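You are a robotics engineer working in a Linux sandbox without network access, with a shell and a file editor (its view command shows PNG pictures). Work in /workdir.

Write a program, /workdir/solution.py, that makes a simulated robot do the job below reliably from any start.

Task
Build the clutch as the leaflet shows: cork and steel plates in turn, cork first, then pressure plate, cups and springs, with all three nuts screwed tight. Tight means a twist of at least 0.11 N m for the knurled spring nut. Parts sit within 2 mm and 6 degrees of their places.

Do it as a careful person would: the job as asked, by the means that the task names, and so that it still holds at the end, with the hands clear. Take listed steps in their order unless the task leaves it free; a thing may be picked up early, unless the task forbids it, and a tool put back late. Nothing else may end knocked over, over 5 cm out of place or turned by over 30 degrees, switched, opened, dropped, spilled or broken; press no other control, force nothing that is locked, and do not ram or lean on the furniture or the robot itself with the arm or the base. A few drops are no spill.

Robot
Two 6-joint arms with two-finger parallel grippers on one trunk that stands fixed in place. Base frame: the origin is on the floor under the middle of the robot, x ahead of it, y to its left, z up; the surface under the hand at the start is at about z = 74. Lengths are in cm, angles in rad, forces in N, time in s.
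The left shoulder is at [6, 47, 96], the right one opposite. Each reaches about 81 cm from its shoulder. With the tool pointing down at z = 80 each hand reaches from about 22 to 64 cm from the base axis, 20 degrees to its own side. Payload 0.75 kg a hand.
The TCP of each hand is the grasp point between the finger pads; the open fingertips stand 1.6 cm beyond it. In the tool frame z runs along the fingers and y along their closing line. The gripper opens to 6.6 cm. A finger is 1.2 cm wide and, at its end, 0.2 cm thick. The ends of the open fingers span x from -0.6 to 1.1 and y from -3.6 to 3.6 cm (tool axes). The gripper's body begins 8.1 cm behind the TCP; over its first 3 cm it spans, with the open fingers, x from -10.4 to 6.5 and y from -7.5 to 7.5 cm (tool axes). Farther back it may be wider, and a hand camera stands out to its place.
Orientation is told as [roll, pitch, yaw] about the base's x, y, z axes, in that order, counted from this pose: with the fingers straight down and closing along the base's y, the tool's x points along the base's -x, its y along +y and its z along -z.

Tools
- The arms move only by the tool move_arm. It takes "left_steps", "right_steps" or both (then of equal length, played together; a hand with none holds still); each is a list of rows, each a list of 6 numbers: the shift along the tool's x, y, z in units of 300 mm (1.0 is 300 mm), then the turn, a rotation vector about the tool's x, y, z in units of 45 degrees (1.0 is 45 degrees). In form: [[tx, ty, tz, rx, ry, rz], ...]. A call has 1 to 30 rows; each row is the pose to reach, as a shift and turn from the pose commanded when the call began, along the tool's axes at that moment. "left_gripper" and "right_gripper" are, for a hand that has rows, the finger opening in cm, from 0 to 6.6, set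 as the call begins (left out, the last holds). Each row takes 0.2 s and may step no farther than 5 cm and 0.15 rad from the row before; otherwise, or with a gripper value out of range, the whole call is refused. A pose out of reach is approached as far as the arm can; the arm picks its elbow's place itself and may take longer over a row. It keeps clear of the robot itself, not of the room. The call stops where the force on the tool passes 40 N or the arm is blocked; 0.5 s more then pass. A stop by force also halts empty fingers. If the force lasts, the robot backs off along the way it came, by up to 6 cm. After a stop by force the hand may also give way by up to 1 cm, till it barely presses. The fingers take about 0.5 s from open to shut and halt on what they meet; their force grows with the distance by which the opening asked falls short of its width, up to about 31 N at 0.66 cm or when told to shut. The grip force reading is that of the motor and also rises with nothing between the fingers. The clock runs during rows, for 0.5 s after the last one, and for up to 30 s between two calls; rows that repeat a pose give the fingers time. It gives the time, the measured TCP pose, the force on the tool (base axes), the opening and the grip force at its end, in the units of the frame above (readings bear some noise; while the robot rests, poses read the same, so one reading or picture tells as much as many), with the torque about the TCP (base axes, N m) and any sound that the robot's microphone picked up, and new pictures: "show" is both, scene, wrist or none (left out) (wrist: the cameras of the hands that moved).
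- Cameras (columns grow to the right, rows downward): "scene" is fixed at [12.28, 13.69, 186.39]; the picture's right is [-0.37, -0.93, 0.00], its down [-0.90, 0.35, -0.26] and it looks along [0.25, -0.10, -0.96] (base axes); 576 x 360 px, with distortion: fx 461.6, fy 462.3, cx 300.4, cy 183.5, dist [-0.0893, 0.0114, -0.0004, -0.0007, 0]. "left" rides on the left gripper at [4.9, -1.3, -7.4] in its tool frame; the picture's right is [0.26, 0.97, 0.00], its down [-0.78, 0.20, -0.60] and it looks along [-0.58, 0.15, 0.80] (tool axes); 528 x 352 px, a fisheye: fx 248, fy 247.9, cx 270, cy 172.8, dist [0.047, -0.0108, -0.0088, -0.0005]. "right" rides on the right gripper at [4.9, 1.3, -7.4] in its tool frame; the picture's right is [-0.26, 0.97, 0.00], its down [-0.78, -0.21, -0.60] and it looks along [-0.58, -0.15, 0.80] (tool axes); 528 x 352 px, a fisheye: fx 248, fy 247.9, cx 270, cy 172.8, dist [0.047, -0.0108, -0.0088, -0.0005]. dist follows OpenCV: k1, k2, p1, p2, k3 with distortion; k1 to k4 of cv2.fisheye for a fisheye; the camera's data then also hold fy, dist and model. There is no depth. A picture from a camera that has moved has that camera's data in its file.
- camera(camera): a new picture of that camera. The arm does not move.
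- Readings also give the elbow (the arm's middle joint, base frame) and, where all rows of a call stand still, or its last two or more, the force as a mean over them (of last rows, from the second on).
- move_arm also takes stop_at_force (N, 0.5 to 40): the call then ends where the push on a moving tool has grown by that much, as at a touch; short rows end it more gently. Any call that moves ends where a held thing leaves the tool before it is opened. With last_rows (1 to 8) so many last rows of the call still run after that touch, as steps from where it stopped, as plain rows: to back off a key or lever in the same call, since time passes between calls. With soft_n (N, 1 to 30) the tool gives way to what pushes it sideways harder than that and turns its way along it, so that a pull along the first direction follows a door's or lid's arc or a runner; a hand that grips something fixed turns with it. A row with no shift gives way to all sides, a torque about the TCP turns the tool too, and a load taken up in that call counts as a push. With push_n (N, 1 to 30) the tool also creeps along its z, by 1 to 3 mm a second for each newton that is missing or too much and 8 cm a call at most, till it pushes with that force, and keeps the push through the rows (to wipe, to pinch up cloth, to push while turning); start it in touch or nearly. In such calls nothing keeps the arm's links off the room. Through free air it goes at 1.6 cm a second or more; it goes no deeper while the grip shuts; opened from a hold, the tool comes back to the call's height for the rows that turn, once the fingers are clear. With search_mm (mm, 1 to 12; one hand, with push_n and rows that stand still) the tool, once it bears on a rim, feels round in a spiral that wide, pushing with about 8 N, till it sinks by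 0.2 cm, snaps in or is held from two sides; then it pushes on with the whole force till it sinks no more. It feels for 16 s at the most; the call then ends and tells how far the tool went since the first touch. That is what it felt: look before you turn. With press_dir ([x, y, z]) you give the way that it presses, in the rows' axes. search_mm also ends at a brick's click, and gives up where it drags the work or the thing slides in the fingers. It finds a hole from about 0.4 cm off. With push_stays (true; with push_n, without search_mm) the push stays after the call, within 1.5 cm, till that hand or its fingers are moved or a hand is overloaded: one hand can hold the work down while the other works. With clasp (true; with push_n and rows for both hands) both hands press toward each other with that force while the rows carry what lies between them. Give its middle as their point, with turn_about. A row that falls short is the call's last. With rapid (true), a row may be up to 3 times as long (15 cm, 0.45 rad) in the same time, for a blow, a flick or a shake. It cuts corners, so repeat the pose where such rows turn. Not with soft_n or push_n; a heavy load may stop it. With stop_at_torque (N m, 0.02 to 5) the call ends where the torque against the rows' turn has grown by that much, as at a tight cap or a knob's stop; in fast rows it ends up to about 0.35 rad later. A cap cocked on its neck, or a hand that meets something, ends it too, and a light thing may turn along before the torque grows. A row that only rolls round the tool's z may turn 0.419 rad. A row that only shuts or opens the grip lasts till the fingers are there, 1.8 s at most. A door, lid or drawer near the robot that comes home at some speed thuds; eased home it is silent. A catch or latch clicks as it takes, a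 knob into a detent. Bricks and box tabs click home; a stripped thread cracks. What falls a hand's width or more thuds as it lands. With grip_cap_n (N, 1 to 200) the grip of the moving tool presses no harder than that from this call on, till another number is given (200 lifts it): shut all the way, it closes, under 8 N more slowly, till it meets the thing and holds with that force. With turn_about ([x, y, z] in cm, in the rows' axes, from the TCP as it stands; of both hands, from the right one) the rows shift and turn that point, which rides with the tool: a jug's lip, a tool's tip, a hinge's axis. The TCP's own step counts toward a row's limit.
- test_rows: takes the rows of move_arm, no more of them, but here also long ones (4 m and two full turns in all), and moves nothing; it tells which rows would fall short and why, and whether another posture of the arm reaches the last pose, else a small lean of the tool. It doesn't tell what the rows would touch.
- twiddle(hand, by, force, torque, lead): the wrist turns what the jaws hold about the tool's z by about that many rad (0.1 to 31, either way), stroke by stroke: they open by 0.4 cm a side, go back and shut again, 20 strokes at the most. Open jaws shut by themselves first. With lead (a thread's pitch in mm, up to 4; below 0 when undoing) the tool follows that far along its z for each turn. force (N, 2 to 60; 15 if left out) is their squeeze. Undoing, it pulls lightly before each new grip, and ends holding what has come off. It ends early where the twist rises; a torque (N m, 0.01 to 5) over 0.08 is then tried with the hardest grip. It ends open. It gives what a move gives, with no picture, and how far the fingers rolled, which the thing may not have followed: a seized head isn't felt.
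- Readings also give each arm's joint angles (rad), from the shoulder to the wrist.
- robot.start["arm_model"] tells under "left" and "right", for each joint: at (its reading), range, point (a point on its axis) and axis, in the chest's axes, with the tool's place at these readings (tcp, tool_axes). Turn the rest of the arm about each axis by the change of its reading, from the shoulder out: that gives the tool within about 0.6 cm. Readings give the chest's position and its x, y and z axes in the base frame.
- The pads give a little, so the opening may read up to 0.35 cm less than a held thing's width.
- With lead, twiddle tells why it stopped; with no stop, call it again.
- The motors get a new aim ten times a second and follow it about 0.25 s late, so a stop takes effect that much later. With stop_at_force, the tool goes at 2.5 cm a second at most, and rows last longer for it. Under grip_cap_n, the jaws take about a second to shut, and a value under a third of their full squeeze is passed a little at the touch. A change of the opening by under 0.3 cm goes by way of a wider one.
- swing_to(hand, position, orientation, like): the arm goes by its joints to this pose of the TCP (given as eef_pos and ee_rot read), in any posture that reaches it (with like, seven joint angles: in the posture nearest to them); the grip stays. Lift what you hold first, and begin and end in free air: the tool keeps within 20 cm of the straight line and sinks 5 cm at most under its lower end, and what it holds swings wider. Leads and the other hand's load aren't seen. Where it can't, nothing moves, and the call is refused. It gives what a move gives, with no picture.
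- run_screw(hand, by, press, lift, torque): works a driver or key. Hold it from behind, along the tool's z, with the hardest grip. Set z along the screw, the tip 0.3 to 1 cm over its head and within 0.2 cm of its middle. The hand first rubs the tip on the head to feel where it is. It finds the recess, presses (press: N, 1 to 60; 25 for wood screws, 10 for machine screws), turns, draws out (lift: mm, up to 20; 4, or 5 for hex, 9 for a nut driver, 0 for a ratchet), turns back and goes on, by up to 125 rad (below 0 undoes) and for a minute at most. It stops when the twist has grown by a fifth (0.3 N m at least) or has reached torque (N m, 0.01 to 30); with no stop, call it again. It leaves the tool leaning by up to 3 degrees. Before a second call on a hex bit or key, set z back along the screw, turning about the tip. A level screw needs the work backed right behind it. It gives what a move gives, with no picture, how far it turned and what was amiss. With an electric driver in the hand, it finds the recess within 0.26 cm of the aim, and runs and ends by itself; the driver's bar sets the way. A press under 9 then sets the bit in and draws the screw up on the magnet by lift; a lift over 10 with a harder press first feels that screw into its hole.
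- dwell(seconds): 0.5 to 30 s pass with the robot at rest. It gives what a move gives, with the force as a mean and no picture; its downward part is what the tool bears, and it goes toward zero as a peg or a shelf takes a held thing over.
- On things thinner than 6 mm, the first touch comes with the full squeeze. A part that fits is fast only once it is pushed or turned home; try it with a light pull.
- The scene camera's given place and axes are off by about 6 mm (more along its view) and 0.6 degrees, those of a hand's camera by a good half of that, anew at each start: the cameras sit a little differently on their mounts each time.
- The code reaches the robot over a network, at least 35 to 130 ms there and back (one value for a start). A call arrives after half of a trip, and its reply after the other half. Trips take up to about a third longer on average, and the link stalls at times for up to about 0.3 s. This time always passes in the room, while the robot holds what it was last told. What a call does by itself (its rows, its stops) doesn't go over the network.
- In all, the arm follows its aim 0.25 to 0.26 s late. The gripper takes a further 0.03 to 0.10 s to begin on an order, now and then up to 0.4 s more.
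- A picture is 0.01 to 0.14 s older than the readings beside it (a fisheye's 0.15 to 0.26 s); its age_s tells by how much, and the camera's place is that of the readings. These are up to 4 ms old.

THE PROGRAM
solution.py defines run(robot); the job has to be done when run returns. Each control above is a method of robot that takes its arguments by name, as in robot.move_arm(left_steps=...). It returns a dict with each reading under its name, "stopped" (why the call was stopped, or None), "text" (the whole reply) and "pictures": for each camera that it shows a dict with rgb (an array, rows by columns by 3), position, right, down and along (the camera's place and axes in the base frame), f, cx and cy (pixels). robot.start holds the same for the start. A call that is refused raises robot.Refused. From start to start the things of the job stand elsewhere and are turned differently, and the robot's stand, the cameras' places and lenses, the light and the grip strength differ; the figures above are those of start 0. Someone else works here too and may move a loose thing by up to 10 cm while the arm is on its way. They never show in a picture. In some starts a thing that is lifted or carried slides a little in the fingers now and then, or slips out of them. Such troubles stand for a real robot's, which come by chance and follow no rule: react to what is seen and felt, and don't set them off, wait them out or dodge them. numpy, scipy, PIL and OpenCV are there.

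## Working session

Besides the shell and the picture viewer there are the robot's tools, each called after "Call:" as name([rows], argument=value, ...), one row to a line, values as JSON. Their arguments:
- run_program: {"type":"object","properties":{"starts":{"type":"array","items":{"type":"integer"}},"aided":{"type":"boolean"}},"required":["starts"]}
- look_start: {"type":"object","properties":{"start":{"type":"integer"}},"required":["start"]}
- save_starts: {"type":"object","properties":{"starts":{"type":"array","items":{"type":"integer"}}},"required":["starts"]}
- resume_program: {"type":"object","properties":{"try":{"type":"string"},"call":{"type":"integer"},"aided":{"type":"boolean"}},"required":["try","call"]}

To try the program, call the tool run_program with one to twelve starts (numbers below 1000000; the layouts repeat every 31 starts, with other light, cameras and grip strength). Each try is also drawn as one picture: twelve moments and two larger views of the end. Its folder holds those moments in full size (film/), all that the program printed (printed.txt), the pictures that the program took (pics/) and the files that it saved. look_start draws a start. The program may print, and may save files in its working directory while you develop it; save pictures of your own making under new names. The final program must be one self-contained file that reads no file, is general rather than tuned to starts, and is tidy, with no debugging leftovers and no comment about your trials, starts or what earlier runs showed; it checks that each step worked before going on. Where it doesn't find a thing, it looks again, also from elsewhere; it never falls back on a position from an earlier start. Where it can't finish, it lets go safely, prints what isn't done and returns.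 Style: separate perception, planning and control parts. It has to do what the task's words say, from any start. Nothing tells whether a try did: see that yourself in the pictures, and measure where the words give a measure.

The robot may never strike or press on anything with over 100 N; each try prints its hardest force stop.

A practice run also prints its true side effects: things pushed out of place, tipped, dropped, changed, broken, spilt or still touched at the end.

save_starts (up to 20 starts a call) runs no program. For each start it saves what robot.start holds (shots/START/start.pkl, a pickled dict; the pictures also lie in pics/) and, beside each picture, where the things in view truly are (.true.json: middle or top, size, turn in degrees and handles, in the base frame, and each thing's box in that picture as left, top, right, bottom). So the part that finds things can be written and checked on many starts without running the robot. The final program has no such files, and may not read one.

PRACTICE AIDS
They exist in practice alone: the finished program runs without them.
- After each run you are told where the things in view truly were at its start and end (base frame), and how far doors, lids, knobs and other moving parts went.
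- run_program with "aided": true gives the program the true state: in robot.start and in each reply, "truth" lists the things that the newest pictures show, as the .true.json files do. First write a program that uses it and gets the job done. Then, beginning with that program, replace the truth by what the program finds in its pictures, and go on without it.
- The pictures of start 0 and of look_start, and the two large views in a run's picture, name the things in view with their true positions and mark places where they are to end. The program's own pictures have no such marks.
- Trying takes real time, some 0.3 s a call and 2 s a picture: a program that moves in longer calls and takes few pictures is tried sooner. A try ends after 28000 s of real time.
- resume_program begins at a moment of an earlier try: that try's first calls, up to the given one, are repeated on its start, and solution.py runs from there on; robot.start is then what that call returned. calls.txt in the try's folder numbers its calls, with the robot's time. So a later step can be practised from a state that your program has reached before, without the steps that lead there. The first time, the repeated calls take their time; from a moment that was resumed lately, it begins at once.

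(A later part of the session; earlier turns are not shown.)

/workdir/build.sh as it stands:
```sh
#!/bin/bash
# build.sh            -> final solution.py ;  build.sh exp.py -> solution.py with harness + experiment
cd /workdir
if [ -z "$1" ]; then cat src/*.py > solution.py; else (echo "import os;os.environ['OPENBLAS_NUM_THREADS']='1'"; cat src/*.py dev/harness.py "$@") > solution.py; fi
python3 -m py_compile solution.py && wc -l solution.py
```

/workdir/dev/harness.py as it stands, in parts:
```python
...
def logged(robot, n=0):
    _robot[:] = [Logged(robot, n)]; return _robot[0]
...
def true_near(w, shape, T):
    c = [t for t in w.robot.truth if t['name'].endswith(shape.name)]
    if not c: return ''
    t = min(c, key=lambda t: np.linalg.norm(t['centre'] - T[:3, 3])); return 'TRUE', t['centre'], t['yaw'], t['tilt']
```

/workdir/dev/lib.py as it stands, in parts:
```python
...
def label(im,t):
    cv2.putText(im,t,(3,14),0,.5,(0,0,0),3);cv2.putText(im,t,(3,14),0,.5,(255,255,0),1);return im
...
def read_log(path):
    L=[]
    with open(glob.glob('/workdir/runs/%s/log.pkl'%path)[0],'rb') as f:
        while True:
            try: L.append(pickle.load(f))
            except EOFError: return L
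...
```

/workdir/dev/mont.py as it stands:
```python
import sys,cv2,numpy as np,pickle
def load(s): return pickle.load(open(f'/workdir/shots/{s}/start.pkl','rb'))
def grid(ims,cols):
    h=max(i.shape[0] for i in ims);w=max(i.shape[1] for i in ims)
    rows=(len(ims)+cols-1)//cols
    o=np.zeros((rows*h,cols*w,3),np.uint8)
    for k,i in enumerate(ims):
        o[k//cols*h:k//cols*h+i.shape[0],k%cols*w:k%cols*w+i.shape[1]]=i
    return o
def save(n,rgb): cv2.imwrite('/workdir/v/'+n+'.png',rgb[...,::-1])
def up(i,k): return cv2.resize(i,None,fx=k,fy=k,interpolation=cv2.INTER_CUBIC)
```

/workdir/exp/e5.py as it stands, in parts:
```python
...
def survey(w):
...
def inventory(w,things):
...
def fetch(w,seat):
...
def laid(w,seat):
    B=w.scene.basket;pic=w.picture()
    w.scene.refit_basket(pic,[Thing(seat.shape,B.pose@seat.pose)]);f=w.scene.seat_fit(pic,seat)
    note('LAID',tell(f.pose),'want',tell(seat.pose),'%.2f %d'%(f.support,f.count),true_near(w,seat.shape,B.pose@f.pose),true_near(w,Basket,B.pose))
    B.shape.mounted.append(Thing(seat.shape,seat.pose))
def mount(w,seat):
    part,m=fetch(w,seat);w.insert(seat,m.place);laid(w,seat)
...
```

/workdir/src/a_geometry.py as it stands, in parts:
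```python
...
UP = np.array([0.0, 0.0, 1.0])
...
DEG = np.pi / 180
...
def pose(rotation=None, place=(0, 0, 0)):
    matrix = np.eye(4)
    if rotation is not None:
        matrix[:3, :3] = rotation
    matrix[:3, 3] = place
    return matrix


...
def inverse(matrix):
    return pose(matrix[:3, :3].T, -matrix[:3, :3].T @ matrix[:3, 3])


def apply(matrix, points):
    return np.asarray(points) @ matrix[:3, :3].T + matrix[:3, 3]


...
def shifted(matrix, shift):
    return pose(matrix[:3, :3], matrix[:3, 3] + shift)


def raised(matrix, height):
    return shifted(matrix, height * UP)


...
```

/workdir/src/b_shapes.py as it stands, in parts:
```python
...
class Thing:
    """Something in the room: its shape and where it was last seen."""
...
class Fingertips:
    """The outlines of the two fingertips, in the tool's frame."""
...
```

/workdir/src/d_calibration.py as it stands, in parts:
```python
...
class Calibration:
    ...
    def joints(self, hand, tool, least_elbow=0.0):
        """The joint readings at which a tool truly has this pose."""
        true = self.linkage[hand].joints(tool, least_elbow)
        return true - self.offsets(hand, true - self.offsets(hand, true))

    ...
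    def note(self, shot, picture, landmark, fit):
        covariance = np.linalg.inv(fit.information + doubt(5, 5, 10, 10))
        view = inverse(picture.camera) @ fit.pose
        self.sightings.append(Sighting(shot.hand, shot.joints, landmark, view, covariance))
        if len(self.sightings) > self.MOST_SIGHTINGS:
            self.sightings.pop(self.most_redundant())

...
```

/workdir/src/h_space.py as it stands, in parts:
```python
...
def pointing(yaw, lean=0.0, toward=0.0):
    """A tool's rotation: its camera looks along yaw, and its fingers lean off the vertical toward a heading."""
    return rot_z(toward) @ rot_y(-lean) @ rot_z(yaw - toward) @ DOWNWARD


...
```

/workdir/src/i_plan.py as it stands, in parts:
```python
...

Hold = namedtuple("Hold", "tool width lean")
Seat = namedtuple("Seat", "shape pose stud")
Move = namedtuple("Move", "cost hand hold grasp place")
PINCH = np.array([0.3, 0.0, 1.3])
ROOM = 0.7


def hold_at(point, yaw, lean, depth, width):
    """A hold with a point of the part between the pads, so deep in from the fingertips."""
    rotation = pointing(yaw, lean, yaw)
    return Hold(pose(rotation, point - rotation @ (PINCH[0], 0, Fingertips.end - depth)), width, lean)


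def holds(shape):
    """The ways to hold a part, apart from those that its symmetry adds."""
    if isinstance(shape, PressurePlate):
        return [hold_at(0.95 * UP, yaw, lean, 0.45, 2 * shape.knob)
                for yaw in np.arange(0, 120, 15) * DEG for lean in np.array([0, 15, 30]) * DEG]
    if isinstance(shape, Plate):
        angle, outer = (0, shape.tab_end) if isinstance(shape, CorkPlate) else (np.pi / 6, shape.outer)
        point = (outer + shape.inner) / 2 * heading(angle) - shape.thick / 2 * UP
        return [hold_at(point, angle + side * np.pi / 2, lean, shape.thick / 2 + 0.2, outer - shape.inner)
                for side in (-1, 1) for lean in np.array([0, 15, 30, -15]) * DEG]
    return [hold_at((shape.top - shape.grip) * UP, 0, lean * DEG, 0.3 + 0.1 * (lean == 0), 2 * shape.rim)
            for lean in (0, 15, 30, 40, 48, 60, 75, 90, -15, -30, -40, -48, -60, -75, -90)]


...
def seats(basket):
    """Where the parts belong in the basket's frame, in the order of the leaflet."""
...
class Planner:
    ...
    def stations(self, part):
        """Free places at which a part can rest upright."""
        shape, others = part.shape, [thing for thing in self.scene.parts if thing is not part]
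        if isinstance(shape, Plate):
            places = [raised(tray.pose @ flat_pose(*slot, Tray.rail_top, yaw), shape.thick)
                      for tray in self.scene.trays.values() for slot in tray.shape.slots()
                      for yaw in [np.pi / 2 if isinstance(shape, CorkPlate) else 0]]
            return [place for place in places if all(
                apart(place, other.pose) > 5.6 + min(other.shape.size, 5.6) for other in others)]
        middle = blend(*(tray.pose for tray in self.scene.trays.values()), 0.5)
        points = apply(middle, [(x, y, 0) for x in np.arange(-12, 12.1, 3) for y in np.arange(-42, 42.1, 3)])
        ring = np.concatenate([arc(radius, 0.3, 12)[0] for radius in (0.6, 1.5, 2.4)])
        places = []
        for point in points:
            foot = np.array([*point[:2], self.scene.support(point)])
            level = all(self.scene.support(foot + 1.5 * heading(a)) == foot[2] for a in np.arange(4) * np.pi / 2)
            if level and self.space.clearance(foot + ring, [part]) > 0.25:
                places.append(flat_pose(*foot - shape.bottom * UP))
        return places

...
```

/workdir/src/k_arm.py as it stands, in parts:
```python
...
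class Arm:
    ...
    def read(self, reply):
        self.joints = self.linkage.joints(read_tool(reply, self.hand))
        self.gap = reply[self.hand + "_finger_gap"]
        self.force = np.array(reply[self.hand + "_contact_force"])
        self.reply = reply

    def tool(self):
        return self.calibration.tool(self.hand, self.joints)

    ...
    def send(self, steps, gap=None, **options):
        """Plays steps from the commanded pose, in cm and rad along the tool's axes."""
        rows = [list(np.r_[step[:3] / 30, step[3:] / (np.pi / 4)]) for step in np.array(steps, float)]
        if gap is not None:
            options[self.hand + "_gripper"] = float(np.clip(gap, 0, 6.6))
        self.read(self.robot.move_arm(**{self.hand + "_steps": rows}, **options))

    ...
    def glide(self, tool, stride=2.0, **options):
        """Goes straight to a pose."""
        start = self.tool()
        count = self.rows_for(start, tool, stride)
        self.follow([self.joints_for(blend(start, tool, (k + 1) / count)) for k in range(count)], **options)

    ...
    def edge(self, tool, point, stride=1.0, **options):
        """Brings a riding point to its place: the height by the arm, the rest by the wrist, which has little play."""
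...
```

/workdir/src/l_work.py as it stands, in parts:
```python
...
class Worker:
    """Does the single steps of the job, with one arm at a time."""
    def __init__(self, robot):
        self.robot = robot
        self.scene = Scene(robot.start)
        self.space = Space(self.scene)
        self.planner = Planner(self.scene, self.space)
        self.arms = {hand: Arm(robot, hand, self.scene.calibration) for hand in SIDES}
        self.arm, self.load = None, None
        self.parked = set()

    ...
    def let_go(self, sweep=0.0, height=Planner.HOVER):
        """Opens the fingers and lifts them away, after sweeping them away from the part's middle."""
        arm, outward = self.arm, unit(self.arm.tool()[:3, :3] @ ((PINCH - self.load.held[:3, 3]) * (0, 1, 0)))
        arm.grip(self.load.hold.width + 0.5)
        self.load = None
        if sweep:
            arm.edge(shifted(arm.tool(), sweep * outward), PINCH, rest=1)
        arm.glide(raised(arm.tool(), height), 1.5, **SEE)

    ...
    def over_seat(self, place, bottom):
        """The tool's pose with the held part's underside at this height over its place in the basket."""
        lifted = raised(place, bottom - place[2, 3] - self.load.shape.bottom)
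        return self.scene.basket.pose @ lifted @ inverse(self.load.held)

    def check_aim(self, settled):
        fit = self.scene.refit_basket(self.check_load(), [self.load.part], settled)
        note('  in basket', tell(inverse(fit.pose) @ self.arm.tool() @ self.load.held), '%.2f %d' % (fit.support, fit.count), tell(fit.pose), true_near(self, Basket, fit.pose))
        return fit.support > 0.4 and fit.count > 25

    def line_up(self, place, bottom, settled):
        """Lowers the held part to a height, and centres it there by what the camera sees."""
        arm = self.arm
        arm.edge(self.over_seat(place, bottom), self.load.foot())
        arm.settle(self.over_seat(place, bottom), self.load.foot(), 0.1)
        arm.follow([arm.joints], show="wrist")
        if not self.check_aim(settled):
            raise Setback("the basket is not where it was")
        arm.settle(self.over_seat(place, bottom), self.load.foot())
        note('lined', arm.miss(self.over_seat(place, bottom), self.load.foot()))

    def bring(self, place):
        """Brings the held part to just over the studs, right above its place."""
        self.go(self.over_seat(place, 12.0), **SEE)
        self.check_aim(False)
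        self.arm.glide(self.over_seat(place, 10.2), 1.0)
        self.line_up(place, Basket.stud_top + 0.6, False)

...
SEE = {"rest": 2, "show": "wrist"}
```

```bash
cd /workdir/dev; cat > u1.py <<'E'
from lib import *
run=sys.argv[1];a,b=int(sys.argv[2]),int(sys.argv[3]);L=read_log(run);ims=[]
for k in range(a,b+1):
    n,kw,r=L[k]
    if not isinstance(r,dict): print(k,r);continue
    h=kw.get('hand') or ('left' if 'left_steps' in kw else 'right')
    if len(sys.argv)>4: print(k,n,{x:(len(v) if 'steps' in x else v) for x,v in kw.items()},r['time'],r[h+'_eef_pos'],r[h+'_ee_rot'],r[h+'_finger_gap'],r[h+'_finger_force'],r[h+'_contact_force'],r['stopped'])
    for c,d in r.get('pictures',{}).items(): ims.append(label(np.ascontiguousarray(d['rgb']),str(k)))
save('a',grid(ims,3))
E
python3 u1.py 016_start26 215 224 v; python3 - <<'E'
from lib import *
L=read_log('016_start26');print(L[219][2]['text']);print(L[221][2]['text'])
E
```

```text
215 move_arm {'left_steps': 1, 'show': 'wrist'} 369.4 [48.07, 19.71, 85.33] [0.03, -0.031, -0.553] 1.39 33.2 [0.8, -1.0, -1.2] None
216 move_arm {'left_steps': 1} 370.8 [47.95, 19.98, 85.35] [0.039, -0.02, -0.551] 1.39 32.6 [0.4, 0.5, -0.6] None
217 move_arm {'left_steps': 1} 371.7 [48.07, 19.91, 85.34] [0.037, -0.024, -0.548] 1.39 33.1 [-0.6, 1.4, 0.3] None
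218 move_arm {'left_steps': 4, 'show': 'wrist'} 373.1 [48.22, 19.79, 84.31] [0.035, -0.029, -0.548] 1.4 32.5 [0.2, 0.4, 4.2] None
219 move_arm {'left_steps': 8, 'push_n': 3, 'show': 'wrist'} 375.4 [47.7, 19.85, 84.23] [-0.019, 0.03, -2.944] 1.4 33.0 [-6.3, 4.0, 5.5] None
220 move_arm {'left_steps': 1, 'push_n': 3, 'show': 'wrist'} 376.4 [47.7, 19.97, 84.24] [-0.03, 0.021, 3.039] 1.4 33.1 [-6.1, 4.5, 4.6] None
221 twiddle {'hand': 'left', 'by': 12, 'force': 15, 'torque': 0.15, 'lead': 1.0} 474.6 [46.98, 19.59, 82.34] [0.014, -0.028, 1.487] 3.1 15.1 [-4.0, 1.5, -3.4] the grip shut on nothing
222 move_arm {'left_steps': 1, 'show': 'wrist'} 475.4 [46.98, 19.58, 82.36] [0.017, -0.03, 1.487] 3.09 31.1 [-3.0, 1.2, -7.5] None
223 twiddle {'hand': 'left', 'by': 31, 'force': 15, 'torque': 0.15, 'lead': 1.0} 477.6 [47.01, 19.59, 82.37] [0.033, -0.023, 1.485] 3.1 16.7 [-7.5, 3.7, -2.2] the jaws are shut, and hold nothing
224 move_arm {'left_steps': 1, 'show': 'wrist'} 478.5 [47.02, 19.59, 82.38] [0.037, -0.024, 1.485] 3.04 31.9 [-7.5, 4.3, -1.3] None
time: 375.4
left_eef_pos: [47.7, 19.85, 84.23]
left_ee_rot: [-0.019, 0.03, -2.944]
left_contact_force: [-6.3, 4.0, 5.5]
left_wrist_torque: [-0.02, -0.1, 0.06]
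left_finger_gap: 1.4
left_finger_force: 33.0
left_joint angles: [0.59, 0.625, 0.0, 1.381, -0.038, 1.129, -2.339]
left_elbow: [24.44, 34.54, 116.71]
right_eef_pos: [30.67, -49.91, 100.02]
right_ee_rot: [0.048, 0.014, -0.018]
right_contact_force: [1.0, 0.6, 0.3]
right_wrist_torque: [0.01, 0.01, 0.01]
right_finger_gap: 1.69
right_finger_force: 0.1
right_joint angles: [-0.152, -0.328, 0.0, 2.112, 0.045, 1.381, -0.145]
right_elbow: [1.95, -46.44, 126.48]
left joints allow a turn about the tool's z of: [0.698, -5.411]
chest position: [-0.0, 0.01, 95.99]
chest axes: [[1.0, 0.0, 0.0003], [0.0, 1.0, -0.0001], [-0.0003, 0.0001, 1.0]]
time: 474.6
left_eef_pos: [46.98, 19.59, 82.34]
left_ee_rot: [0.014, -0.028, 1.487]
left_contact_force: [-4.0, 1.5, -3.4]
left_mean force: [-3.94, 1.65, -3.06]
left_wrist_torque: [-0.01, 0.18, -0.05]
left_finger_gap: 3.1
left_finger_force: 15.1
left_joint angles: [0.597, 0.661, 0.0, 1.384, -0.019, 1.122, 2.091]
left_elbow: [24.82, 34.05, 116.02]
right_eef_pos: [30.67, -49.91, 100.02]
right_ee_rot: [0.048, 0.014, -0.018]
right_contact_force: [0.0, -0.3, -0.1]
right_mean force: [0.06, 0.19, 0.08]
right_wrist_torque: [0.01, -0.02, -0.02]
right_finger_gap: 1.69
right_finger_force: 0.0
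right_joint angles: [-0.152, -0.328, 0.0, 2.112, 0.045, 1.381, -0.145]
right_elbow: [1.95, -46.44, 126.48]
chest position: [0.03, -0.0, 95.99]
chest axes: [[1.0, 0.0, -0.0001], [0.0, 1.0, 0.0], [0.0001, 0.0, 1.0]]
fingers rolled: 6.283
strokes: 3
stopped: the grip shut on nothing
```

View /workdir/v/a.png

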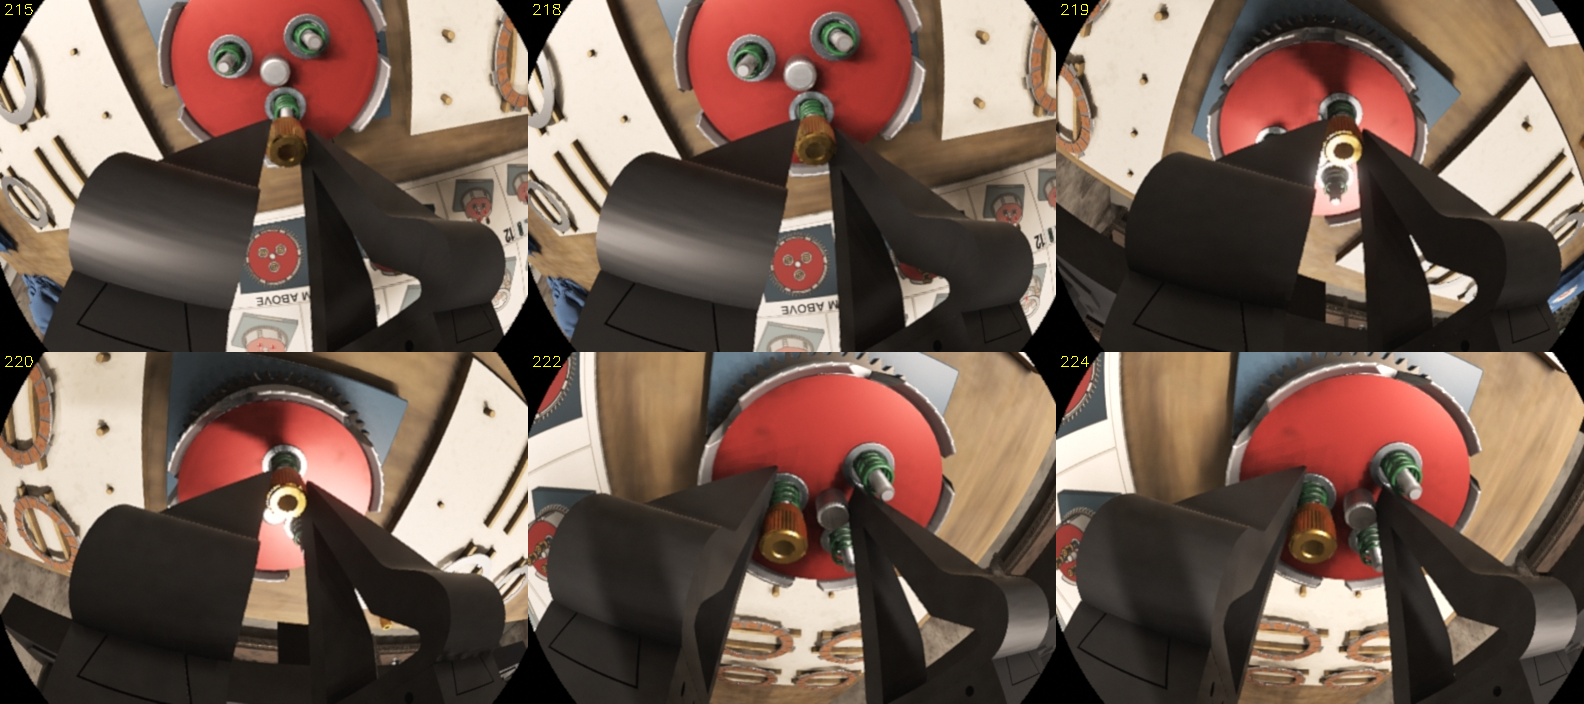

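```bash
cd /workdir/dev; python3 u1.py 016_start24 152 163 v
```

```text
152 move_arm {'right_steps': 5, 'show': 'wrist', 'right_gripper': 4.0} 282.4 [59.26, -4.52, 81.99] [-0.061, -0.52, 0.885] 3.99 0.1 [-6.2, -4.8, 0.3] None
153 move_arm {'right_steps': 5, 'show': 'wrist'} 284.1 [59.21, -4.47, 79.65] [-0.064, -0.527, 0.895] 3.99 0.0 [0.4, 1.1, 1.6] None
154 move_arm {'right_steps': 2, 'right_gripper': 2.2399999999999998} 285.2 [59.08, -4.62, 77.89] [-0.063, -0.515, 0.897] 2.18 0.0 [-2.6, -3.3, 1.6] None
155 move_arm {'right_steps': 1} 285.9 [59.3, -4.57, 78.0] [-0.072, -0.525, 0.897] 2.18 0.0 [-4.9, -2.9, 0.0] None
156 move_arm {'right_steps': 1} 286.7 [59.24, -4.46, 77.14] [-0.061, -0.529, 0.89] 2.18 0.1 [-6.3, -5.5, 2.1] None
157 move_arm {'right_steps': 3, 'right_gripper': 0.0} 287.9 [59.37, -4.4, 77.21] [-0.065, -0.537, 0.892] 1.1 32.7 [3.9, 2.6, -0.5] None
158 move_arm {'right_steps': 6, 'show': 'wrist'} 289.7 [59.38, -4.35, 81.73] [-0.065, -0.539, 0.892] 1.1 32.9 [3.5, 1.2, -1.5] None
159 move_arm {'right_steps': 10, 'show': 'wrist'} 292.5 [38.66, 5.12, 83.48] [-0.07, -0.581, 0.625] 1.1 33.2 [2.6, 6.3, -0.7] None
160 move_arm {'right_steps': 3} 293.8 [38.45, 4.82, 80.14] [-0.065, -0.571, 0.616] 1.1 32.7 [-0.8, 0.4, 0.5] None
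161 move_arm {'right_steps': 3} 295.0 [38.37, 4.82, 79.2] [-0.058, -0.572, 0.614] 1.1 32.7 [-1.5, -2.9, 5.5] None
162 move_arm {'right_steps': 3, 'right_gripper': 1.74} 296.2 [38.29, 4.72, 78.79] [-0.061, -0.565, 0.616] 1.76 0.1 [1.3, 2.2, -0.5] None
163 move_arm {'right_steps': 5, 'show': 'wrist'} 297.7 [38.17, 4.48, 82.73] [-0.07, -0.548, 0.613] 1.76 0.1 [-0.7, -0.5, -2.3] None
```

View /workdir/v/a.png

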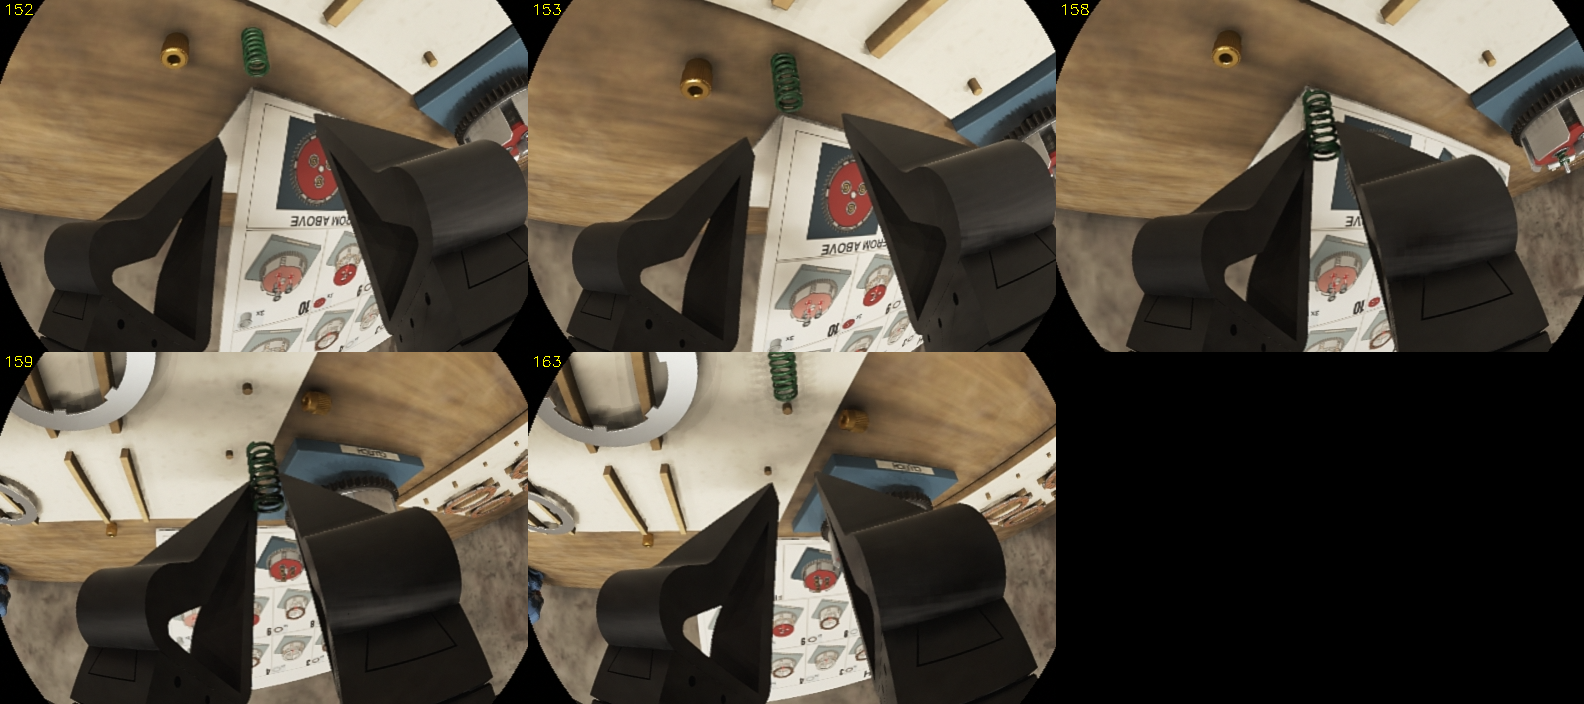

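```bash
cd /workdir
python3 - <<'E'
p='src/i_plan.py';s=open(p).read()
s=s.replace('''Hold = namedtuple("Hold", "tool width lean")''','''Hold = namedtuple("Hold", "tool pinch width lean")''')
s=s.replace('''PINCH = np.array([0.3, 0.0, 1.3])\n''','')
s=s.replace('''def hold_at(point, yaw, lean, depth, width):
    """A hold with a point of the part between the pads, so deep in from the fingertips."""
    rotation = pointing(yaw, lean, yaw)
    return Hold(pose(rotation, point - rotation @ (PINCH[0], 0, Fingertips.end - depth)), width, lean)
''','''def hold_at(point, yaw, lean, depth, width, across=0.3):
    """A hold with a point of the part between the pads, so deep in from the fingertips."""
    rotation, pinch = pointing(yaw, lean, yaw), np.array([across, 0, Fingertips.end - depth])
    return Hold(pose(rotation, point - rotation @ pinch), pinch, width, lean)
''')
s=s.replace('''    return [hold_at((shape.top - shape.grip) * UP, 0, lean * DEG, 0.3 + 0.1 * (lean == 0), 2 * shape.rim)
''','''    return [hold_at((shape.top - shape.grip) * UP, 0, lean * DEG, 0.3 + 0.1 * (lean == 0), 2 * shape.rim,
                    0.08 if isinstance(shape, Nut) and not lean else 0.3)
''')
s=s.replace("for radius in (0.6, 1.5, 2.4)]","for radius in (0.1, 0.6, 1.5, 2.4)]")
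open(p,'w').write(s)
p='src/l_work.py';s=open(p).read()
s=s.replace("(PINCH - self.load.held[:3, 3])","(-self.load.held[:3, 3])").replace("sweep * outward), PINCH","sweep * outward), pinch").replace("        self.load = None\n        if sweep","        pinch, self.load = self.load.hold.pinch, None\n        if sweep").replace("PINCH","hold.pinch")
s=s.replace("if not self.check_aim(settled):","if not self.check_aim(settled) and not settled:")
open(p,'w').write(s)
E
cat > exp/e7.py <<'E'
def roll(arm,to,step=.4,**kw):
    d=to-arm.joints[5];n=1+int(abs(d)/step)
    arm.send([[0,0,0,0,0,d*(j+1)/n] for j in range(n)],**kw)
def nut(w,seat):
    part,m=fetch(w,seat);arm=w.arm;h=arm.hand;w.bring(m.place);B=w.scene.basket
    def state(tag): note(tag,'t %.0f'%arm.reply['time'],'foot',apply(inverse(B.pose)@arm.tool(),foot)-np.r_[m.place[:2,3],0],'q6 %.2f'%arm.joints[5],'gap',arm.gap,arm.force,arm.reply[h+'_wrist_torque'],true_near(w,Nut,B.pose@m.place),true_near(w,Basket,B.pose))
    foot=w.load.foot();note('foot',foot)
    arm.edge(w.over_seat(m.place,8.1),foot,.3,show='wrist');state('down')
    roll(arm,-2.7,show='wrist');state('back')
    turned=0
    for k in range(22):
        q=arm.joints[5];roll(arm,2.7,.3,stop_at_torque=.12,show='wrist');turned+=arm.joints[5]-q;state('turned %.2f'%(turned/2/np.pi))
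        if arm.reply['stopped']: break
        arm.send([np.zeros(6)]*2,2.2)
        roll(arm,-2.7)
        z=8.3-.1*turned/2/np.pi
        if apply(inverse(B.pose)@arm.tool(),foot)[2]>z+.15 or apply(inverse(B.pose)@arm.tool(),foot)[2]<z-.25:
            t=shifted(arm.tool(),(B.pose@pose(None,(*m.place[:2,3],z)))[:3,3]-apply(arm.tool(),foot));arm.edge(t,foot,.5);state('  edged')
        arm.send([np.zeros(6)]*3,0)
    for k in range(6):
        if arm.joints[5]>2.7: break
        arm.send([[0,0,0,0,0,.02]]*4,show='wrist');state('more')
        if abs(arm.reply[h+'_wrist_torque'][2])>.3: break
    arm.send([np.zeros(6)]*2,2.2)
    w.load=None;arm.glide(raised(arm.tool(),4.5),1.5,**SEE);laid(w,seat)
def run(robot):
    w=Worker(logged(robot));inventory(w,survey(w))
    B=w.scene.basket.shape;S=seats(B);B.mounted=[Thing(s.shape,s.pose) for s in S[:7]]
    for k in (7,8,11): mount(w,S[k])
    nut(w,S[14])
    for k in (9,12): mount(w,S[k])
    nut(w,S[15])
E
./build.sh exp/e5.py exp/e7.py
```

```text
1869 solution.py
```

Call:
run_program(starts=[26,28,24], aided=true)

```text
start 26: the program ran to its end; ended at 485 s after 244 calls; force stops 0; side effects: none; picture: runs/017_start26/film.png
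truly, at the start (base frame, cm): clutch basket middle [45.9, 20.2, 78.3], turned -90.0 degrees; cork plate middle [34.7, 42.6, 76.5], turned -82.0 degrees; steel plate middle [37.8, -4.0, 76.4], turned -104.0 degrees; cork plate middle [48.3, 42.5, 76.5], turned -70.0 degrees; steel plate middle [37.7, -17.8, 76.4], turned -86.0 degrees; cork plate middle [34.9, 56.4, 76.5], turned -97.0 degrees; steel plate middle [51.3, -17.9, 76.4], turned -110.0 degrees; cork plate middle [48.5, 56.3, 76.5], turned -76.0 degrees; pressure plate middle [40.1, -17.3, 77.3], turned -126.0 degrees; spring cup middle [27.3, 23.2, 75.0], turned 30.0 degrees; spring cup middle [35.9, 25.2, 75.0], turned 96.0 degrees; clutch spring middle [56.1, 18.2, 75.5], turned 66.0 degrees; spring cup middle [56.4, 14.7, 75.0], turned -3.0 degrees; knurled spring nut middle [26.7, 10.6, 74.8], turned 116.0 degrees; knurled spring nut middle [60.8, -5.9, 74.8], turned 129.0 degrees; knurled spring nut middle [27.4, 0.1, 74.8], turned 116.0 degrees
truly, at the end (base frame, cm): clutch basket middle [45.4, 20.8, 78.3], turned -86.0 degrees; cork plate middle [34.7, 42.6, 76.5], turned -82.0 degrees; steel plate middle [37.8, -4.0, 76.4], turned -104.0 degrees; cork plate middle [48.3, 42.5, 76.5], turned -70.0 degrees; steel plate middle [37.6, -17.8, 76.4], turned -87.0 degrees; cork plate middle [34.9, 56.4, 76.5], turned -97.0 degrees; steel plate middle [51.3, -17.9, 76.4], turned -110.0 degrees; cork plate middle [48.5, 56.3, 76.5], turned -76.0 degrees; pressure plate middle [45.4, 20.8, 80.8], turned 36.0 degrees; spring cup middle [27.3, 23.2, 75.0], turned 30.0 degrees; clutch spring middle [49.3, 65.6, 75.5], turned -96.0 degrees; spring cup middle [47.5, 21.0, 79.6], turned 86.0 degrees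; clutch spring middle [47.5, 21.0, 80.2], turned 48.0 degrees; spring cup middle [44.2, 22.5, 79.6], turned 17.0 degrees; clutch spring middle [44.3, 22.5, 80.2], turned 117.0 degrees; knurled spring nut middle [47.5, 21.0, 82.9], turned 143.0 degrees

start 28: the program ran to its end; ended at 514 s after 259 calls; force stops 0; side effects: none; picture: runs/017_start28/film.png
truly, at the start (base frame, cm): clutch basket middle [39.7, 19.8, 78.3], turned 175.0 degrees; cork plate middle [35.2, 43.2, 76.5], turned -81.0 degrees; steel plate middle [36.7, -4.7, 76.4], turned -104.0 degrees; cork plate middle [48.8, 43.2, 76.5], turned -69.0 degrees; steel plate middle [36.7, -18.5, 76.4], turned -87.0 degrees; cork plate middle [35.2, 57.0, 76.5], turned -96.0 degrees; steel plate middle [50.3, -18.5, 76.4], turned -110.0 degrees; cork plate middle [48.8, 57.0, 76.5], turned -75.0 degrees; pressure plate middle [48.5, -4.3, 77.1], turned -17.0 degrees; spring cup middle [28.7, 11.2, 75.0], turned -101.0 degrees; clutch spring middle [26.2, 33.1, 75.5], turned 88.0 degrees; spring cup middle [34.8, 33.6, 76.4], turned -168.0 degrees; clutch spring middle [56.7, 14.8, 75.5], turned 130.0 degrees; spring cup middle [28.6, 18.8, 75.0], turned 39.0 degrees; clutch spring middle [40.4, 9.7, 75.5], turned 130.0 degrees; knurled spring nut middle [28.0, -13.8, 74.8], turned -57.0 degrees
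truly, at the end (base frame, cm): clutch basket middle [39.7, 19.8, 78.3], turned 175.0 degrees; cork plate middle [35.2, 43.2, 76.5], turned -81.0 degrees; steel plate middle [36.7, -4.7, 76.4], turned -104.0 degrees; cork plate middle [48.8, 43.2, 76.5], turned -69.0 degrees; steel plate middle [36.7, -18.5, 76.4], turned -87.0 degrees; cork plate middle [35.2, 57.0, 76.5], turned -96.0 degrees; steel plate middle [50.3, -18.5, 76.4], turned -110.0 degrees; cork plate middle [48.8, 57.0, 76.5], turned -75.0 degrees; pressure plate middle [39.6, 19.8, 80.8], turned -62.0 degrees; spring cup middle [41.5, 20.7, 79.6], turned -29.0 degrees; clutch spring middle [26.2, 33.1, 75.5], turned 88.0 degrees; spring cup middle [34.8, 33.6, 76.4], turned -168.0 degrees; clutch spring middle [41.6, 20.7, 80.2], turned 162.0 degrees; spring cup middle [39.6, 17.7, 79.6], turned 42.0 degrees; clutch spring middle [39.5, 17.7, 80.2], turned 125.0 degrees; knurled spring nut middle [41.6, 20.7, 82.5], turned 15.0 degrees

start 24: the program crashed; ended at 390 s after 202 calls; force stops 0; side effects: none; picture: runs/017_start24/film.png
truly, at the start (base frame, cm): clutch basket middle [50.7, 17.8, 78.3], turned -89.0 degrees; cork plate middle [34.8, 45.4, 76.5], turned -88.0 degrees; steel plate middle [36.7, -4.7, 76.4], turned -104.0 degrees; cork plate middle [48.3, 43.8, 76.5], turned -76.0 degrees; steel plate middle [36.7, -18.5, 76.4], turned -85.0 degrees; cork plate middle [36.5, 59.1, 76.5], turned -103.0 degrees; steel plate middle [50.3, -18.5, 76.4], turned -110.0 degrees; cork plate middle [50.0, 57.5, 76.5], turned -82.0 degrees; pressure plate middle [35.0, -13.3, 77.3], turned -177.0 degrees; spring cup middle [61.4, 45.9, 75.0], turned 43.0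 degrees; clutch spring middle [36.6, 15.9, 75.5], turned 135.0 degrees; spring cup middle [43.2, 32.7, 76.4], turned -123.0 degrees; clutch spring middle [38.6, 34.3, 76.9], turned 152.0 degrees; spring cup middle [28.4, 19.0, 75.0], turned 3.0 degrees; clutch spring middle [59.4, -4.5, 75.5], turned -122.0 degrees; knurled spring nut middle [61.4, -8.2, 74.8], turned -27.0 degrees
truly, at the end (base frame, cm): clutch basket middle [50.7, 17.8, 78.3], turned -89.0 degrees; cork plate middle [34.9, 46.0, 76.5], turned -87.0 degrees; steel plate middle [36.7, -4.7, 76.4], turned -104.0 degrees; cork plate middle [48.3, 43.8, 76.5], turned -76.0 degrees; steel plate middle [36.6, -18.5, 76.4], turned -86.0 degrees; cork plate middle [36.5, 59.2, 76.5], turned -103.0 degrees; steel plate middle [50.3, -18.5, 76.4], turned -110.0 degrees; cork plate middle [50.0, 57.5, 76.5], turned -82.0 degrees; pressure plate middle [50.7, 17.7, 80.8], turned 151.0 degrees; spring cup middle [61.4, 45.9, 75.0], turned 43.0 degrees; spring cup middle [32.0, 53.1, 76.3], turned 144.0 degrees; clutch spring middle [49.6, 19.6, 80.2], turned 139.0 degrees; spring cup middle [49.6, 19.5, 79.6], turned 20.0 degrees; clutch spring middle [59.4, -4.5, 75.5], turned -122.0 degrees; knurled spring nut middle [52.8, 17.8, 82.5], turned 137.0 degrees; knurled spring nut middle [46.8, -27.6, 74.8], turned -88.0 degrees
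Traceback (most recent call last):
  File "solution.py", line 1869, in run
    nut(w,S[15])
    ~~~^^^^^^^^^
  File "solution.py", line 1842, in nut
    part,m=fetch(w,seat);arm=w.arm;h=arm.hand;w.bring(m.place);B=w.scene.basket
           ~~~~~^^^^^^^^
  File "solution.py", line 1814, in fetch
    part=min((p for p in sc.parts if type(p.shape) is type(seat.shape)),key=lambda p:apart(p.pose,sc.basket.pose))
ValueError: min() iterable argument is empty
```

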